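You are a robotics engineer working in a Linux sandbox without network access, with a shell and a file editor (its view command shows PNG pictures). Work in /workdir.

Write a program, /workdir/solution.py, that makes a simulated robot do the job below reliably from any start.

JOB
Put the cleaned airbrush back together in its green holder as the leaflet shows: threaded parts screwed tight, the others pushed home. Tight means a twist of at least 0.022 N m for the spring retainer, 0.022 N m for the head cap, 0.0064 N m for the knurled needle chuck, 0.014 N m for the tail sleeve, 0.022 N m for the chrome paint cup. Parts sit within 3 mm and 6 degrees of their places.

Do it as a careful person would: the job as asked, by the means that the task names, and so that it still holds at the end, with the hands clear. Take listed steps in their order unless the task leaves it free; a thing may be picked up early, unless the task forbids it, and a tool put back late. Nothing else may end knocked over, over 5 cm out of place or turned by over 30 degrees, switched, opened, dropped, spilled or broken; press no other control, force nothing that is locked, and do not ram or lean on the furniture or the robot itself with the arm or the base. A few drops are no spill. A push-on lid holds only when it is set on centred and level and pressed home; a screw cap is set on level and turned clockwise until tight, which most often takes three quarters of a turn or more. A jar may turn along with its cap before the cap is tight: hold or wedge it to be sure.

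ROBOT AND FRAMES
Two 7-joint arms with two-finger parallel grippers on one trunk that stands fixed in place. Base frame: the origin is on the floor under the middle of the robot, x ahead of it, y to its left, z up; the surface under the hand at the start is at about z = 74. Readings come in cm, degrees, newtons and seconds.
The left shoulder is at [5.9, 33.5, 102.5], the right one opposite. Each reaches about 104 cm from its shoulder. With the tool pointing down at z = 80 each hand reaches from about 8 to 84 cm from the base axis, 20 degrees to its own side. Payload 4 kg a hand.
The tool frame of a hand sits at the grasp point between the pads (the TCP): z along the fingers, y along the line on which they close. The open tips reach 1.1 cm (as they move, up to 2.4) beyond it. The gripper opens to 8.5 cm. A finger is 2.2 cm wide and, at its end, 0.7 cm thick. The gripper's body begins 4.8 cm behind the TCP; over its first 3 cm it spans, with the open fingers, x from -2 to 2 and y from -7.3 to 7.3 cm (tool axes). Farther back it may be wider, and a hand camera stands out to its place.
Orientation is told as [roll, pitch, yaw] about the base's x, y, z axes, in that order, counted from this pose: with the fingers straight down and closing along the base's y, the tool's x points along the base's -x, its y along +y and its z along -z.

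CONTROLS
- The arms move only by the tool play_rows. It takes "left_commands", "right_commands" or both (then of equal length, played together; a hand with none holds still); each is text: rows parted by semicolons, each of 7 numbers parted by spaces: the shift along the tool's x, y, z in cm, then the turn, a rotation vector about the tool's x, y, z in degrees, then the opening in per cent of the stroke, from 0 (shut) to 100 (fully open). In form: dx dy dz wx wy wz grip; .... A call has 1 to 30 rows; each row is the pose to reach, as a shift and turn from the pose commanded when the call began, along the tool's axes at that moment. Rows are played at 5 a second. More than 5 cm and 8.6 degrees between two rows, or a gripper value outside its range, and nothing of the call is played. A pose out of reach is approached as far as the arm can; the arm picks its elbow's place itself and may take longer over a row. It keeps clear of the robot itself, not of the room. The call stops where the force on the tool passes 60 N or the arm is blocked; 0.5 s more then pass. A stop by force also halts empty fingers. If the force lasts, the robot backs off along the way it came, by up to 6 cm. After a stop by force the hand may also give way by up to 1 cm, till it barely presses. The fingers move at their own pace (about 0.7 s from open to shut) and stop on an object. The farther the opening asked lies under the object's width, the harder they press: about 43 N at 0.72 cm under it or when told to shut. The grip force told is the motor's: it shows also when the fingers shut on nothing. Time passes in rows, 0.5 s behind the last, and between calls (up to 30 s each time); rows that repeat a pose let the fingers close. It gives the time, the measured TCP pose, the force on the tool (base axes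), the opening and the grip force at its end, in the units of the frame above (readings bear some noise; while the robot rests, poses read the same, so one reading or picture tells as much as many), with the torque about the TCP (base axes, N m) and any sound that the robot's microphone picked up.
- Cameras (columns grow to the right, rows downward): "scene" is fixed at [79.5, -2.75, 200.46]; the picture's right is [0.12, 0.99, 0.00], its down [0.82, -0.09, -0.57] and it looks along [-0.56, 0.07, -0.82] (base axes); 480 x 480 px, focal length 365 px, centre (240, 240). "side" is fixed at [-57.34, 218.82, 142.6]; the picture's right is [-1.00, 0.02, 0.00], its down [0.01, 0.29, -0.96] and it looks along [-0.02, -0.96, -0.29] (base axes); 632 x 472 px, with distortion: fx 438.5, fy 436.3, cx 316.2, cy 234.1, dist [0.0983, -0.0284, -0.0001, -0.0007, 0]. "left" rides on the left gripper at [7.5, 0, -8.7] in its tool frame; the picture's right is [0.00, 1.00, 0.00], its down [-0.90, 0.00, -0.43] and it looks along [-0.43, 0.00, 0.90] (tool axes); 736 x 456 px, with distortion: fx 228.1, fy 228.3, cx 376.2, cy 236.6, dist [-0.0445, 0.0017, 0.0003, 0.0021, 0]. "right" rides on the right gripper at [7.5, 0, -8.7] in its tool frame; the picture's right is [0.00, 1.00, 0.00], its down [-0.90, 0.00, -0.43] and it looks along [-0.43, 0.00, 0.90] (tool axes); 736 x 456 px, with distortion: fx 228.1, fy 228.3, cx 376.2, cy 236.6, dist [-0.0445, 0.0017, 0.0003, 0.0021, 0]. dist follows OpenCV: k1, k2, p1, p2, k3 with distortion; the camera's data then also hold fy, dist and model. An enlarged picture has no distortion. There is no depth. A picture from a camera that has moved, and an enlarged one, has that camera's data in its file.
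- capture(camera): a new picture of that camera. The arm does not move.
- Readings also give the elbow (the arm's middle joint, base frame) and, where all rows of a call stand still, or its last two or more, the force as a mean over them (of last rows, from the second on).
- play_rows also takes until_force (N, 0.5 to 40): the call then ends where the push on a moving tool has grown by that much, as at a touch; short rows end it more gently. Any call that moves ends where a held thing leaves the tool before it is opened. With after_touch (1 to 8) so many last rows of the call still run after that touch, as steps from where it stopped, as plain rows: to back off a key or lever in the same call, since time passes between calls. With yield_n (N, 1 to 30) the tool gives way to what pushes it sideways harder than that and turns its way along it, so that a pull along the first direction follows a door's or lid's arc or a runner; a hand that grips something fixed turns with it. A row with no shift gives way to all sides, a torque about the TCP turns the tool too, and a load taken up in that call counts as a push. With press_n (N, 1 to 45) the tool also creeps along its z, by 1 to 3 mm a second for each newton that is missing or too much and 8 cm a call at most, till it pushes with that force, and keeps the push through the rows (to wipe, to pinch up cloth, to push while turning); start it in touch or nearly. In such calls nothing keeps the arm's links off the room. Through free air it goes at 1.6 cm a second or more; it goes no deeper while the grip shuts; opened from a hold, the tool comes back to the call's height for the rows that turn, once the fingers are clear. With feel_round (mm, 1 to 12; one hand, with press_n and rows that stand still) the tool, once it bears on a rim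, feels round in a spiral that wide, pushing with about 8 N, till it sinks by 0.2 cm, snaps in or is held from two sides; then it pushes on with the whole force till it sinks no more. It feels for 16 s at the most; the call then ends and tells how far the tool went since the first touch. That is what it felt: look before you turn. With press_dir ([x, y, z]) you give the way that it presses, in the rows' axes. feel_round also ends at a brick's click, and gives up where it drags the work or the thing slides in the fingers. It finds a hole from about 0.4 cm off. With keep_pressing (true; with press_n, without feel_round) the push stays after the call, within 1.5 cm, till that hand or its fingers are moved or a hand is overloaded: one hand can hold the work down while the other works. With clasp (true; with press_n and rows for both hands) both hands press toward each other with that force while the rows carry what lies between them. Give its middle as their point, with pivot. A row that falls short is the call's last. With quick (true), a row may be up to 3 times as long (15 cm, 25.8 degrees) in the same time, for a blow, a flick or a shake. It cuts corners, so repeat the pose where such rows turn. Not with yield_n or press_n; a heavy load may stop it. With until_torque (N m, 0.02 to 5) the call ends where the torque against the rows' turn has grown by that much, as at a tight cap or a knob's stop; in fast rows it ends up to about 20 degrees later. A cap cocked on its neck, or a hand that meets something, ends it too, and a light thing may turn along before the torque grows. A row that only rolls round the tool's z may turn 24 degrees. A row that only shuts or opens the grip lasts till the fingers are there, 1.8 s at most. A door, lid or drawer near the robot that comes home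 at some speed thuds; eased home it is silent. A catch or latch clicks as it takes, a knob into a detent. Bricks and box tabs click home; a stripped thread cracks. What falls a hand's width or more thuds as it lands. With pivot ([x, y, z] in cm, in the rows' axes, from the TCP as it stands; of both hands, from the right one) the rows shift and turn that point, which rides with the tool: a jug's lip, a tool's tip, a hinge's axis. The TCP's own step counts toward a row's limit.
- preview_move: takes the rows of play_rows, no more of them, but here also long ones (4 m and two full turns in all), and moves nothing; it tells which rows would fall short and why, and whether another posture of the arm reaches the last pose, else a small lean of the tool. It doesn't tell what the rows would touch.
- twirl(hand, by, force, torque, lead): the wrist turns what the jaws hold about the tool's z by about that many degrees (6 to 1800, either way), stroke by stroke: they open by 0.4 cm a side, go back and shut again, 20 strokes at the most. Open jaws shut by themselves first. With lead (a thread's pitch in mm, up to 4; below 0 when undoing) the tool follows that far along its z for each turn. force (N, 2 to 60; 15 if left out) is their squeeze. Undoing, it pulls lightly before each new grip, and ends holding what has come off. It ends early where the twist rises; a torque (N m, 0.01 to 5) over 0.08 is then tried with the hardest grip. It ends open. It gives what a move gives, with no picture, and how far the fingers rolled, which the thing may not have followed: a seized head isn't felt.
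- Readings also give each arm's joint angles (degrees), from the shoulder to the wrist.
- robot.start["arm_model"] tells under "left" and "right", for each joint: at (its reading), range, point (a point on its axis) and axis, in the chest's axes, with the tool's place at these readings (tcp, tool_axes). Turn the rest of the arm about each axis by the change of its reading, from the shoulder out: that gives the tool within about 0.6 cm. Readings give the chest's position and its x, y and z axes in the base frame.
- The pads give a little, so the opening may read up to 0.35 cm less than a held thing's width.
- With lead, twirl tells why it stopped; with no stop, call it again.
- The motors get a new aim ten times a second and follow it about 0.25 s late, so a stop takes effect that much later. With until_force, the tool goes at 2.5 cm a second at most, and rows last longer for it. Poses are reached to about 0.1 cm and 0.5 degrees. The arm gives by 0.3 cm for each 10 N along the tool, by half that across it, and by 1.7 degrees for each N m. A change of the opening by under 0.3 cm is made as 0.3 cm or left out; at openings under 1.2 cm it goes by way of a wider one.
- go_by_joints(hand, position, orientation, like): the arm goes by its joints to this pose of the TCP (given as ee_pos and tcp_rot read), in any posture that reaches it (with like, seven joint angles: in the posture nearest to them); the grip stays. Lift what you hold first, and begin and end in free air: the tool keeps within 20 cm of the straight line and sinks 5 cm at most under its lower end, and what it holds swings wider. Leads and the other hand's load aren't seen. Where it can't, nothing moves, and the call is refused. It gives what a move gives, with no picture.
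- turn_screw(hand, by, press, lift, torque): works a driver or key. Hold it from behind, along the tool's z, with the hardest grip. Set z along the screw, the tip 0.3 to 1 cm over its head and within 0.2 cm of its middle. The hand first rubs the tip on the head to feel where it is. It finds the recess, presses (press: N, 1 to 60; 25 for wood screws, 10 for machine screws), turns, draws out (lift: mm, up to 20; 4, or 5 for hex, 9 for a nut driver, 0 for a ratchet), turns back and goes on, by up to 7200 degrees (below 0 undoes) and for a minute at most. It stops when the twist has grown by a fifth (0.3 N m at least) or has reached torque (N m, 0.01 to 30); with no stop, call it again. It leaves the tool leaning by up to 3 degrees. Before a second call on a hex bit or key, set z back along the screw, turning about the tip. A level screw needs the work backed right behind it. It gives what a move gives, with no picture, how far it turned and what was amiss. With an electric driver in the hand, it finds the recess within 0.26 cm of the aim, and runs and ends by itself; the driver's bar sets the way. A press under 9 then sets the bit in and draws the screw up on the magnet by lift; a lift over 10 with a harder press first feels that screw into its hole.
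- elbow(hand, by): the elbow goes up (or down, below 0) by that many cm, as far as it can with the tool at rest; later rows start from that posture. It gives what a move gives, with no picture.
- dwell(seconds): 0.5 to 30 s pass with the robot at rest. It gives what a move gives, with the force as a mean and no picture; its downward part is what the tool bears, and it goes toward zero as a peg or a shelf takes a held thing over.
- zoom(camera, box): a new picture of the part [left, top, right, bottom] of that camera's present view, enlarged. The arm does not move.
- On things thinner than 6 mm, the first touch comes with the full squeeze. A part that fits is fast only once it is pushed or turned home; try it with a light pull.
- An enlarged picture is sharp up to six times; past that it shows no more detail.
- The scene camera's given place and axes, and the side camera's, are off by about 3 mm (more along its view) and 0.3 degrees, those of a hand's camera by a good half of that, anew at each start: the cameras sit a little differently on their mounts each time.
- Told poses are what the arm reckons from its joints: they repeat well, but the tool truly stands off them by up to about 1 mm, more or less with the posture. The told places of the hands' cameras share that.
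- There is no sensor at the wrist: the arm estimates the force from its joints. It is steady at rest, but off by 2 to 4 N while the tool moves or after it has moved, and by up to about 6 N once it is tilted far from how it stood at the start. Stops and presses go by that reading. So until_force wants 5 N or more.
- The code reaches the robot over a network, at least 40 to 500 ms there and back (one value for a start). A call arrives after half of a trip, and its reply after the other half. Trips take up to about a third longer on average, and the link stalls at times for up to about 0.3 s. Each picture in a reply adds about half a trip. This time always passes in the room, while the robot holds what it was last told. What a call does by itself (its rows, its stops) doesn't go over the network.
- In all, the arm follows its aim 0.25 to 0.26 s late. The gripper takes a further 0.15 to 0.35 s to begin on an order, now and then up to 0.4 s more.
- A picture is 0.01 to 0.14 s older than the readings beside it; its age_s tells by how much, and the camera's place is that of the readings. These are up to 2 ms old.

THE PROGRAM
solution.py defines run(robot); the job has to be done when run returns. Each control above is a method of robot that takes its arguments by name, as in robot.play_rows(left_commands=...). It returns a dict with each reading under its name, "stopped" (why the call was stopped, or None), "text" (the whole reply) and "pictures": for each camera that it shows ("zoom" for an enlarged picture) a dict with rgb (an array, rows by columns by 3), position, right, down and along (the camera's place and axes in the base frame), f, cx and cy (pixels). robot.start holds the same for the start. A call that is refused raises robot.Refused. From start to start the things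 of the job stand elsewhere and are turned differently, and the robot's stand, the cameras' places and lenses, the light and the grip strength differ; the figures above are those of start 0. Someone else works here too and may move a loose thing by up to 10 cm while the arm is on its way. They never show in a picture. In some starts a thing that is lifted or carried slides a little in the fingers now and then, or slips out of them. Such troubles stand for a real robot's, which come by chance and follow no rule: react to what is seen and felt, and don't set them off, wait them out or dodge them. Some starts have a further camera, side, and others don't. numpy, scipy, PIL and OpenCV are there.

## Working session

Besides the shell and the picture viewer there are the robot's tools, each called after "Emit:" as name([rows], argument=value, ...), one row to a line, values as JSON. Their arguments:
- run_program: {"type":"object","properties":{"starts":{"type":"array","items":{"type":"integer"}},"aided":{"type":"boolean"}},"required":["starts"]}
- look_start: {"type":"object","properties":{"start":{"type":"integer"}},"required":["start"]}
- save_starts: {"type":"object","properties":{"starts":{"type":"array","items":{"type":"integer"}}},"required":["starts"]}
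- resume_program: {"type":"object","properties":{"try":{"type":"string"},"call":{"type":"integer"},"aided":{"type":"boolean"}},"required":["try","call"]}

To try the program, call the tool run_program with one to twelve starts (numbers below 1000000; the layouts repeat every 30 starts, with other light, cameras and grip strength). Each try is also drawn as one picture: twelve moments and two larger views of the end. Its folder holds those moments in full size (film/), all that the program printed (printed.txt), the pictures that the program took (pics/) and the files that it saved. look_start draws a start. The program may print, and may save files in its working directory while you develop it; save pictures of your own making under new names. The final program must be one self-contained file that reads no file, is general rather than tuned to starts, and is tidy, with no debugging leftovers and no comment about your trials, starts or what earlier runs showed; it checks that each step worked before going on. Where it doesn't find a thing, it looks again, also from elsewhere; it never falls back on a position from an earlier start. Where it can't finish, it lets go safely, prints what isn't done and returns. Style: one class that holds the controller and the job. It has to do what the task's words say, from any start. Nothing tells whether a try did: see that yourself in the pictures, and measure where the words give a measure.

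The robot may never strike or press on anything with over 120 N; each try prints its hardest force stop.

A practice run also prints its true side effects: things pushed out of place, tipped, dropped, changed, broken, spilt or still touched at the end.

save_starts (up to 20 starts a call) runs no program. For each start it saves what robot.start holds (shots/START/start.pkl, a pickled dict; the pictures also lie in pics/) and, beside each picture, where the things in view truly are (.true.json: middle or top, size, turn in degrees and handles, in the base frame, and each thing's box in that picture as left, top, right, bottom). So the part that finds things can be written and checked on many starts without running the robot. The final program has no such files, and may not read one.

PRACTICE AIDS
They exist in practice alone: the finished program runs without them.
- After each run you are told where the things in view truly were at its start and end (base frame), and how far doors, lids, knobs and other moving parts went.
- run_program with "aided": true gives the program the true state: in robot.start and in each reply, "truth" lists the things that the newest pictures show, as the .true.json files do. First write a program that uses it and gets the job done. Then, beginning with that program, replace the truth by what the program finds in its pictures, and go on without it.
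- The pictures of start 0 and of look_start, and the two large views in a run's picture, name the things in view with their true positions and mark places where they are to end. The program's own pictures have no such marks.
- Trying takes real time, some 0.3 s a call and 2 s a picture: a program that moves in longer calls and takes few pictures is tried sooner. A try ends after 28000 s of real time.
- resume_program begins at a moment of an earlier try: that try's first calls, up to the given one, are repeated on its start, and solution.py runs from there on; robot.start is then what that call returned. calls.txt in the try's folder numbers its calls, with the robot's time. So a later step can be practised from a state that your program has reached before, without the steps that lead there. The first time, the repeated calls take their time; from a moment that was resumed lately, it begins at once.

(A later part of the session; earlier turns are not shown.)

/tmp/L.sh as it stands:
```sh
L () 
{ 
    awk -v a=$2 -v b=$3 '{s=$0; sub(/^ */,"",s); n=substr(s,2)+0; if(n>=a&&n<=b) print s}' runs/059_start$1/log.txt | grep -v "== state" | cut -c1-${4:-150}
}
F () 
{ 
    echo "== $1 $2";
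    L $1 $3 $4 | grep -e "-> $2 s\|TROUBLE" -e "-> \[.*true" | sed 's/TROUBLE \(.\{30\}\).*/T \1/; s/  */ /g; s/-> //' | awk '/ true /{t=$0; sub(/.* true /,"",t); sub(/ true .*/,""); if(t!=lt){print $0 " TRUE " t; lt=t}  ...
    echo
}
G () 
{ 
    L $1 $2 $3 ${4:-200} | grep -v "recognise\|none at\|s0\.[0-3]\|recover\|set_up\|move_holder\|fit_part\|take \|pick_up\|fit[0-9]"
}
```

Emit:
run_program(starts=[0,4,5,6,7,8,9,10,11,14,15,19], aided=true)

```text
start 0: the program ran to its end; ended at 1580 s after 786 calls; force stops 0; side effects: ab body is still touched; picture: runs/060_start0/film.png
truly, at the start (base frame, cm): airbrush holder middle [44.7, -6.0, 78.5], turned -172.0 degrees; bare airbrush barrel middle [32.7, -6.8, 75.5], turned 0.0 degrees; return spring middle [46.5, -18.0, 77.0], turned -90.0 degrees; trigger button middle [32.5, -18.0, 77.1], turned -90.0 degrees; needle tube middle [39.5, -18.0, 77.1], turned -90.0 degrees; spring retainer middle [32.5, -25.0, 76.9], turned -90.0 degrees; brass nozzle middle [36.0, 5.0, 77.3], turned -90.0 degrees; head cap middle [44.0, 5.0, 77.2], turned -90.0 degrees; long needle middle [39.5, -31.9, 80.8], turned -90.0 degrees; knurled needle chuck middle [39.5, -25.0, 77.1], turned -90.0 degrees; tail sleeve middle [46.5, -25.0, 77.7], turned -90.0 degrees; chrome paint cup middle [27.1, -8.5, 75.4], turned -174.0 degrees; paint cup lid middle [30.4, 20.1, 75.8], turned -154.0 degrees; airbrush leaflet middle [69.0, -12.2, 87.3], turned -87.0 degrees; orange t-shirt middle [67.3, -60.2, 77.6], its own corners (two of the hem, then the upper outer ends) [[67.8, -68.1, 74.5], [66.9, -60.9, 74.5], [77.1, -55.2, 74.5], [59.6, -65.7, 74.5]], the middle of its top edge [69.6, -51.8, 74.9], 21%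 lying open; shirt basket middle [68.2, -60.5, 77.5], turned 0.0 degrees
truly, at the end (base frame, cm): airbrush holder middle [30.3, 2.6, 78.5], turned -94.0 degrees; bare airbrush barrel middle [30.3, 3.1, 80.6], turned 23.0 degrees; return spring middle [30.2, 0.9, 82.0], turned 177.0 degrees; trigger button middle [30.3, 2.7, 83.3], turned -38.0 degrees; needle tube middle [30.2, 0.0, 82.1], turned -172.0 degrees; spring retainer middle [30.1, -0.6, 82.1], turned 177.0 degrees; brass nozzle middle [36.0, 5.1, 77.3], turned -90.0 degrees; head cap middle [44.0, 5.1, 77.2], turned -90.0 degrees; long needle middle [39.5, -31.9, 80.8], turned -90.0 degrees; knurled needle chuck middle [39.5, -24.9, 77.1], turned -90.0 degrees; tail sleeve middle [46.5, -24.9, 77.7], turned -90.0 degrees; chrome paint cup middle [47.6, 20.7, 76.1], turned 6.0 degrees; paint cup lid middle [51.0, 25.6, 75.8], turned -155.0 degrees; airbrush board middle [42.0, -6.4, 76.7], turned -90.0 degrees; airbrush leaflet middle [69.0, -12.2, 87.3], turned -87.0 degrees

start 4: the program ran to its end; ended at 2413 s after 1004 calls; force stops 0; side effects: ab tube is still touched; picture: runs/060_start4/film.png
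truly, at the start (base frame, cm): airbrush holder middle [47.1, -6.1, 78.5], turned 28.0 degrees; bare airbrush barrel middle [32.7, -6.8, 75.5], turned 0.0 degrees; return spring middle [46.5, -18.0, 77.0], turned -90.0 degrees; trigger button middle [32.5, -18.0, 77.1], turned -90.0 degrees; needle tube middle [39.5, -18.0, 77.1], turned -90.0 degrees; spring retainer middle [32.5, -25.0, 76.9], turned -90.0 degrees; brass nozzle middle [36.0, 5.0, 77.3], turned -90.0 degrees; head cap middle [44.0, 5.0, 77.2], turned -90.0 degrees; long needle middle [39.5, -31.9, 80.8], turned -90.0 degrees; knurled needle chuck middle [39.5, -25.0, 77.1], turned -90.0 degrees; tail sleeve middle [46.5, -25.0, 77.7], turned -90.0 degrees; chrome paint cup middle [29.7, 16.6, 76.0], turned 140.0 degrees; paint cup lid middle [25.0, 8.0, 75.0], turned 67.0 degrees; airbrush board middle [42.0, -6.5, 76.7], turned -90.0 degrees; airbrush leaflet middle [71.1, -7.5, 87.3], turned -83.0 degrees
truly, at the end (base frame, cm): airbrush holder middle [30.5, 2.4, 78.5], turned -94.0 degrees; bare airbrush barrel middle [30.5, 2.9, 80.6], turned 86.0 degrees; return spring middle [45.4, -53.4, 74.7], turned -101.0 degrees; trigger button middle [46.3, -53.5, 75.0], turned -44.0 degrees; needle tube middle [33.0, -7.7, 93.0], turned -4.0 degrees; spring retainer middle [35.9, -52.7, 74.6], turned -101.0 degrees; head cap middle [44.0, 5.0, 77.2], turned -90.0 degrees; long needle middle [39.5, -31.9, 80.8], turned -90.0 degrees; knurled needle chuck middle [39.5, -25.0, 77.1], turned -90.0 degrees; tail sleeve middle [46.5, -25.0, 77.7], turned -90.0 degrees; chrome paint cup middle [46.8, 20.8, 76.0], turned 139.0 degrees; paint cup lid middle [50.9, 25.6, 75.9], turned 68.0 degrees;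 airbrush board middle [42.0, -6.5, 76.7], turned -90.0 degrees; airbrush leaflet middle [71.1, -7.5, 87.3], turned -83.0 degrees

start 5: the program ran to its end; ended at 2027 s after 696 calls; force stops 0; side effects: ab lid on the floor; picture: runs/060_start5/film.png
truly, at the start (base frame, cm): airbrush holder middle [54.7, -6.9, 78.5], turned -68.0 degrees; bare airbrush barrel middle [42.7, -6.8, 75.5], turned 0.0 degrees; trigger button middle [42.5, -18.0, 77.1], turned -90.0 degrees; needle tube middle [49.5, -18.0, 77.1], turned -90.0 degrees; spring retainer middle [42.5, -25.0, 76.9], turned -90.0 degrees; head cap middle [54.0, 5.0, 77.2], turned -90.0 degrees; long needle middle [49.5, -31.9, 80.8], turned -90.0 degrees; knurled needle chuck middle [49.5, -25.0, 77.1], turned -90.0 degrees; tail sleeve middle [56.5, -25.0, 77.7], turned -90.0 degrees; chrome paint cup middle [59.6, 6.7, 76.0], turned -111.0 degrees; paint cup lid middle [46.7, 14.0, 76.0], turned -154.0 degrees; airbrush board middle [52.0, -6.5, 76.7], turned -90.0 degrees; airbrush leaflet middle [79.6, -0.9, 87.3], turned -96.0 degrees
truly, at the end (base frame, cm): airbrush holder middle [40.3, 2.6, 78.5], turned -94.0 degrees; bare airbrush barrel middle [40.3, 3.1, 80.6], turned 88.0 degrees; trigger button middle [42.5, -18.0, 77.1], turned -90.0 degrees; needle tube middle [49.5, -18.0, 77.1], turned -90.0 degrees; spring retainer middle [42.5, -25.0, 76.9], turned -90.0 degrees; head cap middle [54.0, 5.0, 77.2], turned -90.0 degrees; long needle middle [49.5, -31.9, 80.8], turned -90.0 degrees; knurled needle chuck middle [49.5, -25.0, 77.1], turned -90.0 degrees; tail sleeve middle [56.5, -25.0, 77.7], turned -90.0 degrees; chrome paint cup middle [56.0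, 40.5, 75.7], turned 30.0 degrees; paint cup lid middle [10.4, 26.6, 0.9], turned 143.0 degrees; airbrush board middle [52.0, -6.5, 76.7], turned -90.0 degrees; airbrush leaflet middle [79.6, -0.9, 87.3], turned -96.0 degrees

start 6: the program ran to its end; ended at 2372 s after 1017 calls; force stops 0; side effects: none; picture: runs/060_start6/film.png
truly, at the start (base frame, cm): airbrush holder middle [51.7, 3.7, 78.5], turned -45.0 degrees; bare airbrush barrel middle [40.6, 5.3, 75.5], turned 0.0 degrees; return spring middle [54.4, -5.9, 77.0], turned -90.0 degrees; trigger button middle [40.4, -6.0, 77.1], turned -90.0 degrees; needle tube middle [47.4, -5.9, 77.1], turned -90.0 degrees; spring retainer middle [40.4, -12.9, 76.9], turned -90.0 degrees; brass nozzle middle [43.8, 17.1, 77.3], turned -90.0 degrees; head cap middle [51.8, 17.1, 77.2], turned -90.0 degrees; long needle middle [47.4, -19.8, 80.8], turned -90.0 degrees; knurled needle chuck middle [47.4, -12.9, 77.1], turned -90.0 degrees; tail sleeve middle [54.4, -12.9, 77.7], turned -90.0 degrees; chrome paint cup middle [44.2, 29.3, 76.0], turned -107.0 degrees; paint cup lid middle [39.5, -1.6, 75.8], turned 20.0 degrees; airbrush board middle [49.8, 5.6, 76.7], turned -90.0 degrees; airbrush leaflet middle [76.1, 0.8, 87.3], turned -92.0 degrees
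truly, at the end (base frame, cm): airbrush holder middle [38.0, 14.6, 78.5], turned -94.0 degrees; bare airbrush barrel middle [38.0, 15.1, 80.6], turned 88.0 degrees; return spring middle [54.4, -5.9, 77.0], turned -90.0 degrees; trigger button middle [55.2, -41.6, 74.5], turned -110.0 degrees; needle tube middle [59.9, -42.2, 74.3], turned 86.0 degrees; spring retainer middle [37.5, 8.5, 75.7], turned 176.0 degrees; head cap middle [51.8, 17.1, 77.2], turned -90.0 degrees; long needle middle [47.4, -19.8, 80.8], turned -90.0 degrees; knurled needle chuck middle [47.4, -12.9, 77.1], turned -90.0 degrees; tail sleeve middle [53.8, -9.4, 75.5], turned -172.0 degrees; chrome paint cup middle [54.2, 32.4, 76.1], turned -106.0 degrees; paint cup lid middle [49.4, 36.5, 75.8], turned 20.0 degrees; airbrush board middle [49.8, 5.6, 76.7], turned -90.0 degrees; airbrush leaflet middle [76.1, 0.8, 87.3], turned -92.0 degrees; orange t-shirt middle [77.3, -50.2, 77.6], its own corners (two of the hem, then the upper outer ends) [[77.7, -58.1, 74.5], [76.9, -50.9, 74.5], [87.1, -45.3, 74.5], [69.6, -55.7, 74.5]], the middle of its top edge [79.5, -41.8, 74.9], 21% lying open

start 7: the program ran to its end; ended at 2300 s after 1050 calls; force stops 0; side effects: ab trigger is still touched; picture: runs/060_start7/film.png
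truly, at the start (base frame, cm): airbrush holder middle [43.0, -11.5, 78.5], turned -90.0 degrees; bare airbrush barrel middle [32.7, -11.8, 75.5], turned 0.0 degrees; return spring middle [46.5, -23.0, 77.0], turned -90.0 degrees; trigger button middle [32.5, -23.0, 77.1], turned -90.0 degrees; needle tube middle [39.5, -23.0, 77.1], turned -90.0 degrees; spring retainer middle [32.5, -30.0, 76.9], turned -90.0 degrees; brass nozzle middle [36.0, 0.0, 77.3], turned -90.0 degrees; head cap middle [44.0, 0.0, 77.2], turned -90.0 degrees; long needle middle [39.5, -36.9, 80.8], turned -90.0 degrees; knurled needle chuck middle [39.5, -30.0, 77.1], turned -90.0 degrees; tail sleeve middle [46.5, -30.0, 77.7], turned -90.0 degrees; chrome paint cup middle [41.3, 6.8, 76.0], turned 75.0 degrees; paint cup lid middle [53.5, -14.4, 75.8], turned -143.0 degrees; airbrush board middle [42.0, -11.5, 76.7], turned -90.0 degrees; airbrush leaflet middle [70.2, -2.8, 87.3], turned -98.0 degrees; orange t-shirt middle [67.3, -65.2, 77.6], its own corners (two of the hem, then the upper outer ends) [[67.8, -73.1, 74.5], [66.9, -65.9, 74.5], [77.1, -60.2, 74.5], [59.6, -70.7, 74.5]], the middle of its top edge [69.6, -56.8, 74.9], 21% lying open
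truly, at the end (base frame, cm): airbrush holder middle [30.4, -2.6, 78.5], turned -94.0 degrees; bare airbrush barrel middle [30.5, -2.1, 80.6], turned 86.0 degrees; return spring middle [46.5, -23.0, 77.0], turned -90.0 degrees; trigger button middle [44.7, -18.4, 80.7], turned -83.0 degrees; needle tube middle [39.5, -23.0, 77.1], turned -90.0 degrees; spring retainer middle [32.5, -30.0, 76.9], turned -90.0 degrees; brass nozzle middle [36.0, 0.0, 77.3], turned -90.0 degrees; head cap middle [43.5, 34.2, 74.6], turned 20.0 degrees; long needle middle [39.5, -36.9, 80.8], turned -90.0 degrees; knurled needle chuck middle [39.5, -30.0, 77.1], turned -90.0 degrees; tail sleeve middle [46.5, -30.0, 77.7], turned -90.0 degrees; chrome paint cup middle [46.2, -58.4, 75.7], turned 139.0 degrees; paint cup lid middle [47.1, 15.4, 75.8], turned -143.0 degrees; airbrush board middle [42.0, -11.5, 76.7], turned -90.0 degrees; airbrush leaflet middle [70.2, -2.8, 87.3], turned -98.0 degrees; orange t-shirt middle [67.3, -65.2, 77.6], its own corners (two of the hem, then the upper outer ends) [[67.8, -73.1, 74.5], [66.9, -65.9, 74.5], [77.1, -60.2, 74.5], [59.6, -70.7, 74.5]], the middle of its top edge [69.6, -56.8, 74.9], 21% lying open

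start 8: the program ran to its end; ended at 1531 s after 712 calls; force stops 0; side effects: none; picture: runs/060_start8/film.png
truly, at the start (base frame, cm): airbrush holder middle [43.0, -1.5, 78.5], turned -90.0 degrees; bare airbrush barrel middle [32.7, -1.8, 75.5], turned 0.0 degrees; return spring middle [46.5, -13.0, 77.0], turned -90.0 degrees; trigger button middle [32.5, -13.0, 77.1], turned -90.0 degrees; needle tube middle [39.5, -13.0, 77.1], turned -90.0 degrees; spring retainer middle [32.5, -20.0, 76.9], turned -90.0 degrees; brass nozzle middle [36.0, 10.0, 77.3], turned -90.0 degrees; head cap middle [44.0, 10.0, 77.2], turned -90.0 degrees; long needle middle [39.5, -26.9, 80.8], turned -90.0 degrees; knurled needle chuck middle [39.5, -20.0, 77.1], turned -90.0 degrees; tail sleeve middle [46.5, -20.0, 77.7], turned -90.0 degrees; chrome paint cup middle [33.0, 20.6, 76.0], turned 16.0 degrees; paint cup lid middle [53.9, -0.5, 75.8], turned 91.0 degrees; orange t-shirt middle [67.3, -55.2, 77.6], its own corners (two of the hem, then the upper outer ends) [[67.8, -63.1, 74.5], [66.9, -55.9, 74.5], [77.1, -50.2, 74.5], [59.6, -60.7, 74.5]], the middle of its top edge [69.6, -46.8, 74.9], 21% lying open; airbrush leaflet middle [69.8, -8.6, 87.3], turned -94.0 degrees; shirt basket middle [68.2, -55.5, 77.5], turned 0.0 degrees
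truly, at the end (base frame, cm): airbrush holder middle [30.2, 7.5, 78.5], turned -94.0 degrees; bare airbrush barrel middle [30.2, 8.0, 80.6], turned 80.0 degrees; return spring middle [46.5, -13.0, 77.0], turned -90.0 degrees; trigger button middle [32.5, -13.0, 77.1], turned -90.0 degrees; needle tube middle [39.5, -13.0, 77.1], turned -90.0 degrees; spring retainer middle [32.5, -20.0, 76.9], turned -90.0 degrees; head cap middle [30.4, 12.7, 82.0], turned 177.0 degrees; long needle middle [39.5, -26.9, 80.8], turned -90.0 degrees; knurled needle chuck middle [39.5, -20.0, 77.1], turned -90.0 degrees; tail sleeve middle [46.5, -20.0, 77.7], turned -90.0 degrees; chrome paint cup middle [47.1, 25.8, 76.1], turned 16.0 degrees; paint cup lid middle [47.9, -32.5, 75.8], turned 91.0 degrees; airbrush board middle [42.0, -1.5, 76.7], turned -90.0 degrees; orange t-shirt middle [67.3, -55.2, 77.6], its own corners (two of the hem, then the upper outer ends) [[67.8, -63.1, 74.5], [66.9, -55.9, 74.5], [77.1, -50.2, 74.5], [59.6, -60.7, 74.5]], the middle of its top edge [69.6, -46.8, 74.9], 21% lying open; shirt basket middle [68.2, -55.5, 77.5], turned 0.0 degrees; airbrush leaflet middle [69.8, -8.6, 87.3], turned -94.0 degrees

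start 9: the program ran to its end; ended at 2099 s after 948 calls; force stops 0; side effects: ab spring is still touched; picture: runs/060_start9/film.png
truly, at the start (base frame, cm): airbrush holder middle [57.5, -2.3, 78.5], turned 45.0 degrees; bare airbrush barrel middle [42.7, -1.8, 75.5], turned 0.0 degrees; return spring middle [56.5, -13.0, 77.0], turned -90.0 degrees; trigger button middle [42.5, -13.0, 77.1], turned -90.0 degrees; needle tube middle [49.5, -13.0, 77.1], turned -90.0 degrees; spring retainer middle [42.5, -20.0, 76.9], turned -90.0 degrees; brass nozzle middle [46.0, 10.0, 77.3], turned -90.0 degrees; head cap middle [54.0, 10.0, 77.2], turned -90.0 degrees; long needle middle [49.5, -26.9, 80.8], turned -90.0 degrees; knurled needle chuck middle [49.5, -20.0, 77.1], turned -90.0 degrees; tail sleeve middle [56.5, -20.0, 77.7], turned -90.0 degrees; chrome paint cup middle [63.6, 13.4, 76.0], turned 162.0 degrees; paint cup lid middle [38.2, 8.4, 75.8], turned -136.0 degrees; airbrush board middle [52.0, -1.5, 76.7], turned -90.0 degrees; airbrush leaflet middle [80.9, -4.3, 87.3], turned -90.0 degrees
truly, at the end (base frame, cm): airbrush holder middle [40.1, 7.4, 78.5], turned -94.0 degrees; bare airbrush barrel middle [40.2, 7.9, 80.6], turned 94.0 degrees; return spring middle [49.8, -2.4, 89.9], turned 174.0 degrees; trigger button middle [56.8, -48.1, 74.5], turned -179.0 degrees; needle tube middle [49.5, -12.9, 77.1], turned -90.0 degrees; spring retainer middle [42.5, -19.9, 76.9], turned -90.0 degrees; head cap middle [54.0, 10.1, 77.2], turned -90.0 degrees; long needle middle [37.4, -4.8, 74.8], turned 166.0 degrees; knurled needle chuck middle [60.2, -46.4, 74.4], turned 39.0 degrees; tail sleeve middle [56.5,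 -19.9, 77.7], turned -90.0 degrees; chrome paint cup middle [63.5, 13.4, 76.1], turned 162.0 degrees; paint cup lid middle [56.8, 25.5, 75.8], turned -137.0 degrees; airbrush board middle [52.0, -1.4, 76.7], turned -90.0 degrees; airbrush leaflet middle [80.9, -4.3, 87.3], turned -90.0 degrees

start 10: the program ran to its end; ended at 2285 s after 1018 calls; force stops 0; side effects: ab retainer is still touched; picture: runs/060_start10/film.png
truly, at the start (base frame, cm): airbrush holder middle [45.8, -3.1, 78.5], turned 93.0 degrees; bare airbrush barrel middle [32.7, -1.8, 75.5], turned 0.0 degrees; return spring middle [46.5, -13.0, 77.0], turned -90.0 degrees; trigger button middle [32.5, -13.0, 77.1], turned -90.0 degrees; needle tube middle [39.5, -13.0, 77.1], turned -90.0 degrees; spring retainer middle [32.5, -20.0, 76.9], turned -90.0 degrees; brass nozzle middle [36.0, 10.0, 77.3], turned -90.0 degrees; head cap middle [44.0, 10.0, 77.2], turned -90.0 degrees; long needle middle [39.5, -26.9, 80.8], turned -90.0 degrees; knurled needle chuck middle [39.5, -20.0, 77.1], turned -90.0 degrees; tail sleeve middle [46.5, -20.0, 77.7], turned -90.0 degrees; chrome paint cup middle [37.7, 23.9, 76.0], turned 126.0 degrees; paint cup lid middle [24.1, 12.6, 74.9], turned 173.0 degrees; airbrush leaflet middle [69.9, -3.7, 87.3], turned -98.0 degrees; airbrush board middle [42.0, -1.5, 76.7], turned -90.0 degrees
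truly, at the end (base frame, cm): airbrush holder middle [30.1, 7.3, 78.5], turned -94.0 degrees; bare airbrush barrel middle [30.2, 7.8, 80.6], turned 102.0 degrees; return spring middle [46.5, -13.0, 77.0], turned -90.0 degrees; trigger button middle [46.0, -48.5, 75.0], turned -151.0 degrees; needle tube middle [39.5, -13.0, 77.1], turned -90.0 degrees; spring retainer middle [46.9, -2.4, 92.2], turned 0.0 degrees; brass nozzle middle [36.0, 10.0, 77.3], turned -90.0 degrees; head cap middle [44.0, 10.0, 77.2], turned -90.0 degrees; long needle middle [29.0, -5.5, 75.0], turned -5.0 degrees; knurled needle chuck middle [27.2, 0.2, 74.4], turned -177.0 degrees; tail sleeve middle [46.5, -20.0, 77.7], turned -90.0 degrees; chrome paint cup middle [46.6, 25.7, 76.0], turned 126.0 degrees; paint cup lid middle [50.9, 30.4, 75.8], turned 173.0 degrees; airbrush board middle [42.0, -1.5, 76.7], turned -90.0 degrees; airbrush leaflet middle [69.9, -3.7, 87.3], turned -98.0 degrees; orange t-shirt middle [67.3, -55.2, 77.6], its own corners (two of the hem, then the upper outer ends) [[67.8, -63.1, 74.5], [66.9, -55.9, 74.5], [77.1, -50.2, 74.5], [59.6, -60.7, 74.5]], the middle of its top edge [69.6, -46.8, 74.9], 21% lying open

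start 11: the program ran to its end; ended at 2275 s after 1026 calls; force stops 0; side effects: none; picture: runs/060_start11/film.png
truly, at the start (base frame, cm): airbrush holder middle [50.1, 0.1, 78.5], turned 179.0 degrees; bare airbrush barrel middle [41.2, -3.3, 75.5], turned -1.0 degrees; trigger button middle [40.7, -14.5, 77.1], turned -91.0 degrees; needle tube middle [47.7, -14.6, 77.1], turned -91.0 degrees; spring retainer middle [40.5, -21.5, 76.9], turned -91.0 degrees; head cap middle [52.7, 8.3, 77.2], turned -91.0 degrees; long needle middle [47.3, -28.6, 80.8], turned -91.0 degrees; knurled needle chuck middle [47.5, -21.6, 77.1], turned -91.0 degrees; tail sleeve middle [54.5, -21.8, 77.7], turned -91.0 degrees; chrome paint cup middle [47.6, 9.7, 76.0], turned -129.0 degrees; paint cup lid middle [50.5, 18.0, 75.8], turned -80.0 degrees; airbrush board middle [50.4, -3.2, 76.7], turned -91.0 degrees; airbrush leaflet middle [78.4, -2.4, 87.3], turned -94.0 degrees
truly, at the end (base frame, cm): airbrush holder middle [39.0, 6.0, 78.5], turned -95.0 degrees; bare airbrush barrel middle [39.1, 6.5, 80.6], turned 85.0 degrees; return spring middle [54.7, -14.8, 77.0], turned -91.0 degrees; trigger button middle [39.0, 6.0, 83.3], turned -65.0 degrees; needle tube middle [47.7, -14.7, 77.1], turned -91.0 degrees; spring retainer middle [40.5, -21.5, 76.9], turned -91.0 degrees; brass nozzle middle [52.5, -3.2, 75.2], turned -90.0 degrees; head cap middle [52.7, 8.2, 77.2], turned -91.0 degrees; long needle middle [46.8, -23.4, 75.0], turned -5.0 degrees; knurled needle chuck middle [47.5, -21.7, 77.1], turned -91.0 degrees; tail sleeve middle [38.2, -3.4, 75.5], turned 179.0 degrees; chrome paint cup middle [55.6, 23.4, 76.1], turned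 -128.0 degrees; paint cup lid middle [50.5, 18.0, 75.8], turned -80.0 degrees; airbrush board middle [50.4, -3.2, 76.7], turned -91.0 degrees; airbrush leaflet middle [78.4, -2.4, 87.3], turned -94.0 degrees

start 14: the program ran to its end; ended at 1947 s after 818 calls; force stops 0; side effects: ab lid on the floor; picture: runs/060_start14/film.png
truly, at the start (base frame, cm): airbrush holder middle [47.7, 1.3, 78.5], turned -30.0 degrees; bare airbrush barrel middle [31.7, -1.1, 75.5], turned 2.0 degrees; return spring middle [45.8, -11.9, 77.0], turned -88.0 degrees; trigger button middle [31.8, -12.3, 77.1], turned -88.0 degrees; needle tube middle [38.8, -12.1, 77.1], turned -88.0 degrees; spring retainer middle [32.0, -19.3, 76.9], turned -88.0 degrees; brass nozzle middle [34.6, 10.8, 77.3], turned -88.0 degrees; head cap middle [42.6, 11.0, 77.2], turned -88.0 degrees; long needle middle [39.1, -26.1, 80.8], turned -88.0 degrees; knurled needle chuck middle [39.0, -19.1, 77.1], turned -88.0 degrees; tail sleeve middle [46.0, -18.9, 77.7], turned -88.0 degrees; chrome paint cup middle [39.0, 17.4, 76.0], turned 142.0 degrees; paint cup lid middle [28.8, 23.0, 75.8], turned 25.0 degrees; airbrush leaflet middle [67.4, -11.7, 87.3], turned -90.0 degrees; airbrush board middle [41.0, -0.6, 76.7], turned -88.0 degrees
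truly, at the end (base frame, cm): airbrush holder middle [28.9, 8.1, 78.5], turned -92.0 degrees; bare airbrush barrel middle [43.2, 25.4, 75.6], turned 157.0 degrees; return spring middle [45.8, -11.9, 77.0], turned -88.0 degrees; trigger button middle [31.8, -12.3, 77.1], turned -88.0 degrees; needle tube middle [38.8, -12.1, 77.1], turned -88.0 degrees; spring retainer middle [32.0, -19.3, 76.9], turned -88.0 degrees; brass nozzle middle [34.6, 10.8, 77.3], turned -88.0 degrees; head cap middle [43.0, 13.2, 75.5], turned 86.0 degrees; long needle middle [39.1, -26.1, 80.8], turned -88.0 degrees; knurled needle chuck middle [39.0, -19.1, 77.1], turned -88.0 degrees; tail sleeve middle [46.0, -18.9, 77.7], turned -88.0 degrees; chrome paint cup middle [40.1, 28.6, 76.1], turned -161.0 degrees; paint cup lid middle [101.8, 128.3, 0.9], turned 87.0 degrees; airbrush board middle [41.0, -0.6, 76.7], turned -88.0 degrees; orange t-shirt middle [67.3, -55.2, 77.6], its own corners (two of the hem, then the upper outer ends) [[67.8, -63.1, 74.5], [66.9, -55.9, 74.5], [77.1, -50.2, 74.5], [59.6, -60.7, 74.5]], the middle of its top edge [69.6, -46.8, 74.9], 21% lying open; shirt basket middle [68.2, -55.5, 77.5], turned 0.0 degrees

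start 15: the program ran to its end; ended at 914 s after 520 calls; force stops 0; side effects: none; picture: runs/060_start15/film.png
truly, at the start (base frame, cm): airbrush holder middle [47.7, 1.7, 78.5], turned 14.0 degrees; bare airbrush barrel middle [37.7, 3.2, 75.5], turned 0.0 degrees; return spring middle [51.5, -8.0, 77.0], turned -90.0 degrees; trigger button middle [37.5, -8.0, 77.1], turned -90.0 degrees; needle tube middle [44.5, -8.0, 77.1], turned -90.0 degrees; spring retainer middle [37.5, -15.0, 76.9], turned -90.0 degrees; head cap middle [49.0, 15.0, 77.2], turned -90.0 degrees; long needle middle [44.5, -21.9, 80.8], turned -90.0 degrees; knurled needle chuck middle [44.5, -15.0, 77.1], turned -90.0 degrees; tail sleeve middle [51.5, -15.0, 77.7], turned -90.0 degrees; chrome paint cup middle [55.9, 26.4, 76.0], turned 136.0 degrees; paint cup lid middle [57.9, -3.3, 75.8], turned -144.0 degrees; airbrush board middle [47.0, 3.5, 76.7], turned -90.0 degrees; airbrush leaflet middle [75.4, 10.1, 87.3], turned -88.0 degrees
truly, at the end (base frame, cm): airbrush holder middle [54.3, 3.5, 78.5], turned 0.0 degrees; bare airbrush barrel middle [53.3, 3.3, 81.6], turned -165.0 degrees; return spring middle [51.5, -8.0, 77.0], turned -90.0 degrees; trigger button middle [37.5, -8.0, 77.1], turned -90.0 degrees; needle tube middle [44.5, -8.0, 77.1], turned -90.0 degrees; spring retainer middle [37.5, -15.0, 76.9], turned -90.0 degrees; head cap middle [49.0, 15.0, 77.2], turned -90.0 degrees; long needle middle [44.5, -21.9, 80.8], turned -90.0 degrees; knurled needle chuck middle [44.5, -15.0, 77.1], turned -90.0 degrees; tail sleeve middle [51.5, -15.0, 77.7], turned -90.0 degrees; chrome paint cup middle [55.9, 26.4, 76.0], turned 136.0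 degrees; paint cup lid middle [46.9, 34.6, 75.8], turned -144.0 degrees; airbrush board middle [47.0, 3.5, 76.7], turned -90.0 degrees; airbrush leaflet middle [75.4, 10.1, 87.3], turned -88.0 degrees

start 19: the program ran to its end; ended at 1092 s after 582 calls; force stops 1, the hardest at 60 N; side effects: none; picture: runs/060_start19/film.png
truly, at the start (base frame, cm): airbrush holder middle [50.7, 3.8, 78.5], turned -39.0 degrees; bare airbrush barrel middle [36.6, 1.1, 75.5], turned 1.0 degrees; return spring middle [50.7, -9.8, 77.0], turned -89.0 degrees; trigger button middle [36.7, -10.1, 77.1], turned -89.0 degrees; needle tube middle [43.7, -9.9, 77.1], turned -89.0 degrees; spring retainer middle [36.8, -17.1, 76.9], turned -89.0 degrees; brass nozzle middle [39.6, 13.0, 77.3], turned -89.0 degrees; head cap middle [47.6, 13.2, 77.2], turned -89.0 degrees; long needle middle [44.0, -23.9, 80.8], turned -89.0 degrees; knurled needle chuck middle [43.8, -16.9, 77.1], turned -89.0 degrees; tail sleeve middle [50.8, -16.8, 77.7], turned -89.0 degrees; chrome paint cup middle [36.0, 22.7, 76.0], turned 104.0 degrees; paint cup lid middle [33.1, 9.3, 75.8], turned -10.0 degrees; airbrush leaflet middle [76.4, -6.6, 87.3], turned -101.0 degrees; airbrush board middle [45.9, 1.6, 76.7], turned -89.0 degrees
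truly, at the end (base frame, cm): airbrush holder middle [57.3, -7.5, 78.5], turned -20.0 degrees; bare airbrush barrel middle [8.4, 21.3, 5.2], turned -152.0 degrees; return spring middle [50.6, -9.8, 77.0], turned -89.0 degrees; trigger button middle [36.6, -10.2, 77.1], turned -89.0 degrees; needle tube middle [43.6, -10.0, 77.1], turned -89.0 degrees; spring retainer middle [36.8, -17.2, 76.9], turned -89.0 degrees; head cap middle [47.6, 13.1, 77.2], turned -89.0 degrees; long needle middle [44.0, -23.9, 80.8], turned -89.0 degrees; knurled needle chuck middle [43.8, -17.0, 77.1], turned -89.0 degrees; tail sleeve middle [50.8, -16.8, 77.7], turned -89.0 degrees; chrome paint cup middle [49.9, 28.9, 76.1], turned 101.0 degrees; paint cup lid middle [45.0, 32.5, 75.8], turned -10.0 degrees; airbrush board middle [45.8, 1.6, 76.7], turned -89.0 degrees; airbrush leaflet middle [76.4, -6.6, 87.3], turned -101.0 degrees
```

```bash
cd /workdir && sed -i 's/059_/060_/' /tmp/L.sh && for s in 0 4 5 6 7 8 9 10 11 14 15 19; do echo "$s: $(grep RESULTS runs/060_start$s/log.txt | cut -d' ' -f3- | tr -d "'" | sed 's/SystemError(time is up)/T/')"; done; grep -l Traceback runs/060_*/log.txt; for s in 0 4 5 6 7 8 9 10 11 14 15 19; do echo "== $s: $(grep -h "TROUBLE" runs/060_start$s/log.txt | sed 's/^ *//; s/TROUBLE //; s/ \[.*//; s/the //g' | cut -c1-62 | tr '\n' '|')"; done
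```

```text
0: [trigger fitted, tube:119, tube fitted, spring:104, spring fitted, retainer:60, "T"] None
4: [trigger:99, trigger:131, spring:34, spring:76, retainer:100, retainer:85, tube:72, "T"] None
5: [cup:47, cup:24, "T"] (lid, 297)
6: [tube:109, tube:61, tube:194, retainer FAILED, tail:62, "T"] (tail, 1000)
7: [cap:102, cap:171, cap:59, cup:47, cup:287, "T"] (trigger, 1007)
8: [nozzle:178, nozzle fitted, cap:169, cap fitted, "T"] None
9: [needle FAILED, chuck:64, chuck:77, "T"] (spring, 869)
10: [needle FAILED, chuck:68, chuck:63, chuck FAILED, "T"] (retainer, 982)
11: [trigger fitted, needle FAILED, nozzle:73, nozzle FAILED, tail:61, tail:63, tail:61, "T"] (tail, 1006)
14: [cup:19, cup FAILED, lid:52, "T"] (lid, 436)
15: [barrel:24, "Trouble(no attempts are left)"] (barrel, 139)
19: ["Trouble(no attempts are left)"] (holder, 569)
runs/060_start15/log.txt
runs/060_start19/log.txt
== 0: #78 lid is not where it was|#345 tube had to be moved first|#534 hands can't pass spring|
== 4: #225 trigger has left fingers|#899 tube has left fingers|#939 tube has left fingers|
== 5: #445 lid is not where it was|#577 lid is not where it was|
== 6: #266 tube had to be moved first|#441 tube is not where it was|#657 fingers meet 0.00 cm on retainer, not 1.12|#657 fingers meet 0.00 cm on retainer, not 1.12|#684 fingers meet something at retainer|#726 fingers meet 0.00 cm on retainer, not 1.15|#726 fingers meet 0.00 cm on retainer, not 1.15|#789 fingers meet 0.00 cm on retainer, not 1.14|#789 fingers meet 0.00 cm on retainer, not 1.14|#908 fingers meet something at retainer|
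== 7: #116 barrel doesn't go into holder|#226 cap had to be moved first|#345 cap has left fingers|#386 cap had to be moved first|#557 cup had to be moved first|#737 fingers meet 0.00 cm on cup, not 1.08|#737 fingers meet 0.00 cm on cup, not 1.08|#855 no posture of left arm reaches|#855 no posture of left arm reaches|#916 cup has left fingers|
== 8: #251 nozzle had to be moved first|#331 fingers meet 0.48 cm on nozzle, not 0.74|#516 cap is not where it was|
== 9: #297 fingers meet 0.00 cm on needle, not 0.07|#297 fingers meet 0.00 cm on needle, not 0.07|#360 needle is not where it was|#458 no hand can move needle|#587 needle is not where it was|#661 fingers meet 0.00 cm on needle, not 0.14|#661 fingers meet 0.00 cm on needle, not 0.14|
== 10: #267 needle is not where it was|#390 fingers meet 0.00 cm on needle, not 0.14|#390 fingers meet 0.00 cm on needle, not 0.14|#441 fingers meet 0.00 cm on needle, not 0.14|#441 fingers meet 0.00 cm on needle, not 0.14|#505 fingers meet 0.00 cm on needle, not 0.14|#505 fingers meet 0.00 cm on needle, not 0.14|#559 fingers meet 0.00 cm on needle, not 0.14|#559 fingers meet 0.00 cm on needle, not 0.14|#764 fingers meet something at chuck|#791 fingers meet something at chuck|#817 fingers meet something at chuck|#891 fingers meet 0.00 cm on chuck, not 1.22|#891 fingers meet 0.00 cm on chuck, not 1.22|#960 fingers meet something at chuck|
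== 11: #280 fingers meet 0.00 cm on needle, not 0.14|#280 fingers meet 0.00 cm on needle, not 0.14|#322 fingers meet 0.00 cm on needle, not 0.14|#322 fingers meet 0.00 cm on needle, not 0.14|#348 needle is not where it was|#398 fingers meet 0.00 cm on needle, not 0.14|#398 fingers meet 0.00 cm on needle, not 0.14|#450 needle is not where it was|#590 fingers meet 0.00 cm on nozzle, not 0.32|#590 fingers meet 0.00 cm on nozzle, not 0.32|#630 fingers meet 0.00 cm on nozzle, not 0.32|#630 fingers meet 0.00 cm on nozzle, not 0.32|#672 nozzle is not where it was|#735 fingers meet 0.48 cm on nozzle, not 0.74|#760 fingers meet 0.48 cm on nozzle, not 0.74|
== 14: #163 cup had to be moved first|#264 seat of cup doesn't show|#281 seat of cup doesn't show|#338 fingers meet something at cup|#357 fingers meet something at cup|#528 lid is not where it was|#657 lid is not where it was|#789 fingers meet something at lid|
== 15: #262 barrel is not where it was|#328 not to be found: barrel|#392 not to be found: barrel|#456 not to be found: barrel|#520 not to be found: barrel|
== 19: #228 not to be found: barrel|#321 barrel is not where it was|#420 barrel is not where it was|#486 not to be found: barrel|#580 stopped in row 8 (right hand): force on tool passed its l|
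```

```bash
cd /workdir && source /tmp/L.sh; f(){ L $1 $2 $3 ${4:-135} | grep -v "set_up\|recover\| sight\|take \|pick_up\|look_at_seat\|fit_part\|look_closely\|slide_in"; }; echo "== 0"; f 0 60 90; echo "== 7"; f 7 100 135; echo "== 14"; f 14 195 300; 
```

```text
== 0
#60 -> l [26.52, -8.53, 76.62] F [-0.1  1.  -0.2] w 2.6 42 [0.0, 15.2, 5.5] [ 71.  49.  26.  96. 140. -55. -29.]
#60 put_down left 0.0
#69 put_elsewhere lid
#69 grasp left lid
#78 locate lid
#78 fit28 locate s0.13 by [-0.9  -0.25 -0.79] [ 7.4 19.4 -0.1] 2.3s
#78 TROUBLE the lid is not where it was ['locate', 'give_up_place']
#78  l [30.26, 20.21, 81.15] F [0.2 0.2 0.2] w 2.28 0 [-0.6, -0.4, 30.0] [ 70.  31.  57. 138. 129. -34.  -2.]
#78  r [41.98, -46.44, 105.86] F [2.1 1.5 0.5] w 2.16 0 [0.0, 0.0, 0.0] [ 37.  26.  85.  94. 154. -84.  50.]
#80 overview 17
#84 recognise left
#86 -> lid s0.89 [35.17 25.95 75.8 ] t0.6 h42.6 true [35.2, 26.0, 75.8] y-154 t0
#86 put_elsewhere lid
#87 grasp left lid
== 7
#103 squeeze right barrel 7.6 False
#104 -> r [34.37, -11.4, 76.64] F [-1.6  0.2  0.4] w 7.6 44 [-0.1, 30.2, 0.3] [ 46.  53.  32.  98. 144. -70.   5.]
#112 locate holder
#112 fit32 locate s0.67 by [ 0.09 -0.11 -0.15] [-0.  0.  0.] 2.5s
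#112 -> [ 49.29 -11.6   78.39] t0.0 h180.0 true [49.2, -11.5, 78.5] y0 t0
#112 fit33 agreeing s0.65 by [0.07 0.01 0.04] [0. 0. 0.] 0.3s
#112 fit34 agreeing s0.69 by [-0.07 -0.01 -0.02] [0. 0. 0.] 0.3s
#112 measure_held right
#112 fit35 measure_held s0.53 by [-0.06 -0.    0.08] [-0.  -5.5  0. ] 0.8s
#112 fit36 measure_held s0.53 by [-0.06  0.    0.08] [-0.  -5.6  0. ] 1.4s
#112 -> in hand [-0.64 -0.82  1.04] [-0.81 -0.01 -0.58] [ 48.41 -11.3   85.02] t5.5 h179.8 true [48.5, -11.1, 84.8] y-87 t90
#116 TROUBLE the barrel doesn't go into the holder ['seat_barrel']
#116  l [42.09, 12.47, 105.85] F [ 0.6 -0.4  1. ] w 2.91 0 [-0.1, 0.0, 0.1] [ 78.  26.  75.  88. 154. -85.  -2.]
#116  r [48.51, -12.89, 82.86] F [-3.3  0.1  2.2] w 7.6 43 [-0.7, -54.4, 90.5] [-17.  50. -14. 110. 117. -50. 151.]
#118 seat_barrel
#123 locate holder
#123 fit37 locate s0.67 by [0.01 0.01 0.  ] [-0.   0.   0.1] 2.2s
#123 -> [ 49.31 -11.6   78.39] t0.0 h180.2 true [49.2, -11.5, 78.5] y0 t0
#123 fit38 agreeing s0.68 by [0.09 0.02 0.06] [0. 0. 0.] 0.3s
#123 fit39 agreeing s0.69 by [-0.09 -0.02 -0.02] [0. 0. 0.] 0.2s
#123 measure_held right
#123 fit40 measure_held s0.22 by [-0.05  0.   -0.14] [ 0.   1.3 -0. ] 0.7s
#123 fit41 measure_held s0.45 by [0.4  0.   0.54] [ 0.   8.4 -0. ] 1.2s
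#123 fit42 measure_held s0.45 by [0.4  0.   0.54] [0.  8.4 0. ] 2.3s
#123 -> in hand [-0.24 -0.82  1.58] [-0.89 -0.01 -0.46] [ 48.47 -11.53  84.2 ] t8.4 h179.9 true [48.5, -11.4, 84.0] y93 t89
#134 fit43 agreeing s0.70 by [0.07 0.   0.04] [0. 0. 0.] 0.3s
#134 fit44 agreeing s0.64 by [-0.08 -0.01 -0.02] [0. 0. 0.] 0.3s
#134 fit45 seat_barrel s0.44 by [ 0.09 -0.08 -0.01] [-3.7 -0.8 -0. ] 2.1s
#134 move_holder
== 14
#199 move_holder
#199 grasp left cup
#208 locate cup
#208 fit48 locate s0.59 by [-0.03  0.03 -0.33] [-0.  -0.4 -0.5] 1.5s
#208 fit49 locate s0.70 by [-0.18  0.04  0.1 ] [1.7 3.5 1.5] 0.8s
#208 -> [39.71 30.78 76.15] t67.0 h324.0 true [39.6, 30.8, 76.0] y144 t69
#212 locate cup
#212 fit50 locate s0.49 by [ 0.04 -0.03  0.  ] [0. 0. 0.] 0.3s
#212 -> [39.75 30.75 76.15] t67.0 h324.0 true [39.6, 30.8, 76.0] y144 t69
#216 squeeze left cup 1.08 True
#217 -> l [38.02, 32.0, 77.41] F [0.2 0.8 3. ] w 1.12 42 [0.0, 0.1, -35.9] [ 42.  44.  58. 131. 117. -41.  99.]
#218 hand_over left
#221 grasp right cup
#231 locate cup
#231 fit51 locate s0.65 by [ 0.17  0.26 -0.27] [-0.8 -0.  -2.6] 1.8s
#231 -> [45.96 -1.96 89.63] t89.2 h267.6 true [45.9, -2.1, 89.7] y-29 t93
#235 locate cup
#235 fit52 locate s0.52 by [ 0.04 -0.   -0.05] [0. 0. 0.] 0.3s
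#235 -> [46.   -1.96 89.58] t89.2 h267.6 true [45.9, -2.1, 89.7] y-30 t93
#236 squeeze right cup 2.62 False
#237 -> r [45.86, -4.51, 89.66] F [ 1.5 -2.5  4.9] w 2.6 42 [-2.5, 89.3, -94.7] [-16.  65. -17. 114.  97. -74.  -3.]
#248 DROP cup near [-11.65  11.18   9.16]
#250 watch left cup
#254 locate holder
#254 fit53 locate s0.43 by [-0.07 -0.11 -0.21] [-0.   0.   1.3] 1.1s
#254 -> [28.76  7.98 78.33] t0.0 h87.3 true [28.9, 8.1, 78.5] y-92 t0
#255 line_up right cup
#264 TROUBLE the seat of the cup doesn't show ['sight']
#264  l [29.67, 20.72, 85.23] F [ 2.4  2.3 -1.3] w 2.2 0 [-73.3, 90.0, 12.7] [-35.  72.   1. 123. 129. -81.  12.]
#264  r [28.86, 10.03, 89.36] F [-0.  -2.4  1.6] w 2.6 42 [-0.4, 0.3, 34.4] [ 90.  39.  46.  92. 150. -63.  -2.]
#267 move_holder
#267 RECOVERED cup 19
#268 watch left cup
#271 locate holder
#271 fit55 locate s0.46 by [0.03 0.11 0.06] [-0.  0.  0.] 1.1s
#271 -> [28.79  8.09 78.39] t0.0 h87.3 true [28.9, 8.1, 78.5] y-92 t0
#272 line_up right cup
#281 TROUBLE the seat of the cup doesn't show ['sight']
#281  l [29.36, 20.63, 84.97] F [ 2.1  3.5 -1.5] w 2.2 0 [-85.7, 90.0, 1.6] [-36.  73.   2. 124. 128. -80.  14.]
#281  r [28.85, 10.21, 89.48] F [ 1.8 -0.   0.6] w 2.6 42 [-0.2, 0.2, 34.3] [ 90.  38.  46.  92. 150. -63.  -2.]
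#289 put_down right
#297 overview 17
```

```bash
cd /workdir && source /tmp/L.sh; f(){ L $1 $2 $3 ${4:-135} | grep -v "set_up\|recover\| sight\|take \|pick_up\|look_at_seat\|fit_part\|look_closely\|slide_in\|recognise\|s0\.[0-2]\|none at"; }; echo "== 19"; f 19 100 330; f 19 540 590 | tail -22; echo "== 15"; f 15 130 270
```

```text
== 19
#102 locate holder
#102 fit32 locate s0.72 by [-0.05  0.07 -0.  ] [0. 0. 0.] 0.6s
#102 -> [50.63  3.95 78.53] t0.0 h141.4 true [50.7, 3.8, 78.5] y-39 t0
#108 squeeze right holder 2.0 False
#109 -> r [50.42, 4.05, 81.08] F [ 0.6 -0.4  1.3] w 1.85 49 [0.1, 0.1, 141.4] [ 60.  54.  40.  76. 144. -63. 126.]
#109 put_down right -141.37313667232524
#119 grasp left barrel
#127 locate barrel
#127 fit33 locate s0.53 by [-0.22  0.03 -0.02] [ 0.  -0.   0.2] 1.2s
#127 -> [37.14  1.47 75.53] t90.0 h91.4 true [36.6, 1.1, 75.5] y1 t89
#131 locate barrel
#131 fit34 locate s0.62 by [-0.03  0.    0.02] [0. 0. 0.] 0.2s
#131 -> [37.11  1.48 75.55] t90.0 h91.4 true [36.6, 1.1, 75.5] y1 t89
#132 squeeze left barrel 7.6 False
#133 -> l [38.15, 1.48, 76.75] F [-0.7  0.7 -1.1] w 7.59 49 [-0.1, 34.9, 1.2] [ 41.  60.  18.  75. 148. -82. -14.]
#139 DROP barrel path [ 7.09 -0.01 14.15]
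#153 -> at [54.05  1.9  82.05] [54.05  1.9  89.05]
#153 overview 17
#181 -> at [53.88  1.98 82.05] [53.86  1.98 89.01]
#181 overview 25
#209 -> at [53.87  2.   82.05] [53.88  1.99 89.03]
#209 overview 9
#228  l [45.71, 10.72, 105.92] F [-0.7  1.1  1.1] w 8.53 0 [0.0, 0.0, 0.0] [ 68.  28.  63.  81. 155. -86.  -6.]
#228  r [46.13, -7.24, 105.94] F [-0.1 -0.5  1.5] w 8.53 0 [-0.3, -0.2, 0.2] [ 67.  31.  60.  76. 154. -88. -10.]
#237 -> at [53.89  1.95 82.05] [53.9   2.   89.02]
#237 overview 17
#252 -> barrel s0.31 [57.42 10.55 75.55] t90.0 h271.6 true [53.9, 1.9, 81.6] y-4 t65
#265 -> at [53.87  1.99 82.05] [53.86  2.01 89.09]
#265 overview 25
#293 -> at [53.88  2.01 82.05] [53.89  1.96 89.07]
#293 overview 9
#306 -> barrel s0.30 [54.9   9.03 75.55] t90.0 h269.2 true [53.9, 1.9, 81.6] y-4 t65
#312 seat_barrel
#312 move_holder
#313 grasp left barrel
#321 locate barrel
#321 TROUBLE the barrel is not where it was ['locate', 'give_up_place']
#321  l [56.26, 13.1, 80.61] F [-1.7 -0.5 -0.5] w 2.39 0 [0.1, 0.0, 91.8] [ 46.  52.  46.  86. 139. -60. -82.]
#321  r [47.0, -38.27, 105.91] F [0.8 1.4 0.4] w 8.53 0 [-0.2, -0.1, 0.2] [ 41.  24.  72.  89. 157. -84.  32.]
#323 overview 17
#550 seat_barrel
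#550 move_holder
#551 grasp right holder
#559 locate holder
#559 fit48 locate s0.51 by [-0.05 -0.05 -0.03] [-0.  0.  0.] 3.7s
#559 -> [53.01  1.82 78.51] t0.0 h180.0 true [53.0, 1.8, 78.5] y0 t0
#563 locate holder
#563 fit49 locate s0.34 by [ 0.06 -0.01  0.  ] [0. 0. 0.] 0.6s
#563 -> [53.07  1.81 78.51] t0.0 h180.0 true [53.0, 1.8, 78.5] y0 t0
#564 squeeze right holder 2.0 False
#565 -> r [52.8, 1.8, 81.04] F [-0.9  1.3  1. ] w 1.85 50 [0.0, -0.2, 0.0] [ 58.  55.  43.  75. 142. -64. -11.]
#565 put_down right 179.9846226364067
#569 DROP holder path [-1.13 -0.1   1.05]
#571 >> heard: thud, thud
#577 grasp right barrel
#579 >> heard: thud
#580 >> stopped in row 8 (right hand): the force on the tool passed its limit at 60 N (the readings are from after the stop); the comma
#580 TROUBLE stopped in row 8 (right hand): the force on the tool passed its limit at 60 N (the readings are from after the stop); the 
#580  l [45.31, 25.71, 105.91] F [ 0.1 -0.2  0.2] w 8.53 0 [0.1, 0.0, 0.0] [ 63.  25.  77.  91. 156. -84.  16.]
#580  r [57.1, -3.93, 81.66] F [-2.8  2.9  2.9] w 2.91 0 [0.5, -35.7, -0.5] [ 67.  47.  39. 109. 137.  -5.  -3.]
#582 Traceback (most recent call last):
#582 RESULTS ["Trouble('no attempts are left')"] ('holder', 569)
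== 15
#131 locate barrel
#131 fit33 locate s0.61 by [ 0.03  0.01 -0.02] [0. 0. 0.] 0.2s
#131 -> [38.27  3.55 75.42] t90.0 h90.9 true [37.8, 3.2, 75.5] y1 t89
#132 squeeze left barrel 7.6 False
#133 -> l [39.38, 3.54, 76.74] F [ 0.6 -1.6  3.8] w 7.58 46 [-0.1, 35.0, 0.8] [ 39.  60.  19.  75. 149. -82. -12.]
#134 RECOVERED barrel 24
#139 DROP barrel path [ 7.08  0.01 14.13]
#153 -> at [55.14  3.57 82.05] [55.08  3.57 89.07]
#153 overview 17
#172 -> barrel s0.30 [49.24 34.32 75.55] t90.0 h270.5 true [55.2, 3.7, 81.6] y22 t68
#181 -> at [55.13  3.55 82.05] [55.11  3.51 89.03]
#181 overview 25
#209 -> at [55.14  3.59 82.05] [55.13  3.55 89.08]
#209 overview 9
#228 seat_barrel
#228 move_holder
#229 grasp right holder
#237 locate holder
#237 fit37 locate s0.53 by [-0.08  0.06 -0.16] [-0.  -0.  -0.1] 3.0s
#237 -> [54.07  3.64 78.38] t0.0 h359.3 true [54.1, 3.6, 78.5] y180 t0
#241 locate holder
#241 fit38 locate s0.35 by [ 0.08 -0.02  0.  ] [0. 0. 0.] 0.5s
#241 -> [54.15  3.62 78.38] t0.0 h359.3 true [54.1, 3.6, 78.5] y180 t0
#242 squeeze right holder 2.0 False
#243 -> r [54.44, 3.63, 80.98] F [-2.   0.  -0.6] w 1.85 46 [0.0, 0.0, -0.6] [ 56.  58.  42.  68. 142. -67. -14.]
#243 put_down right -179.34640730038797
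#254 grasp left barrel
#262 locate barrel
#262 TROUBLE the barrel is not where it was ['locate', 'give_up_place']
#262  l [52.28, 34.37, 79.56] F [-0.7 -0.2  2.3] w 8.51 0 [0.2, 35.0, 0.5] [ 15.  67.  40.  60. 153. -98.  20.]
#262  r [47.18, -20.51, 105.92] F [0.  2.3 0.5] w 2.92 0 [-0.3, 0.1, 0.3] [ 61.  26.  69.  85. 156. -85.   8.]
#264 overview 17
```

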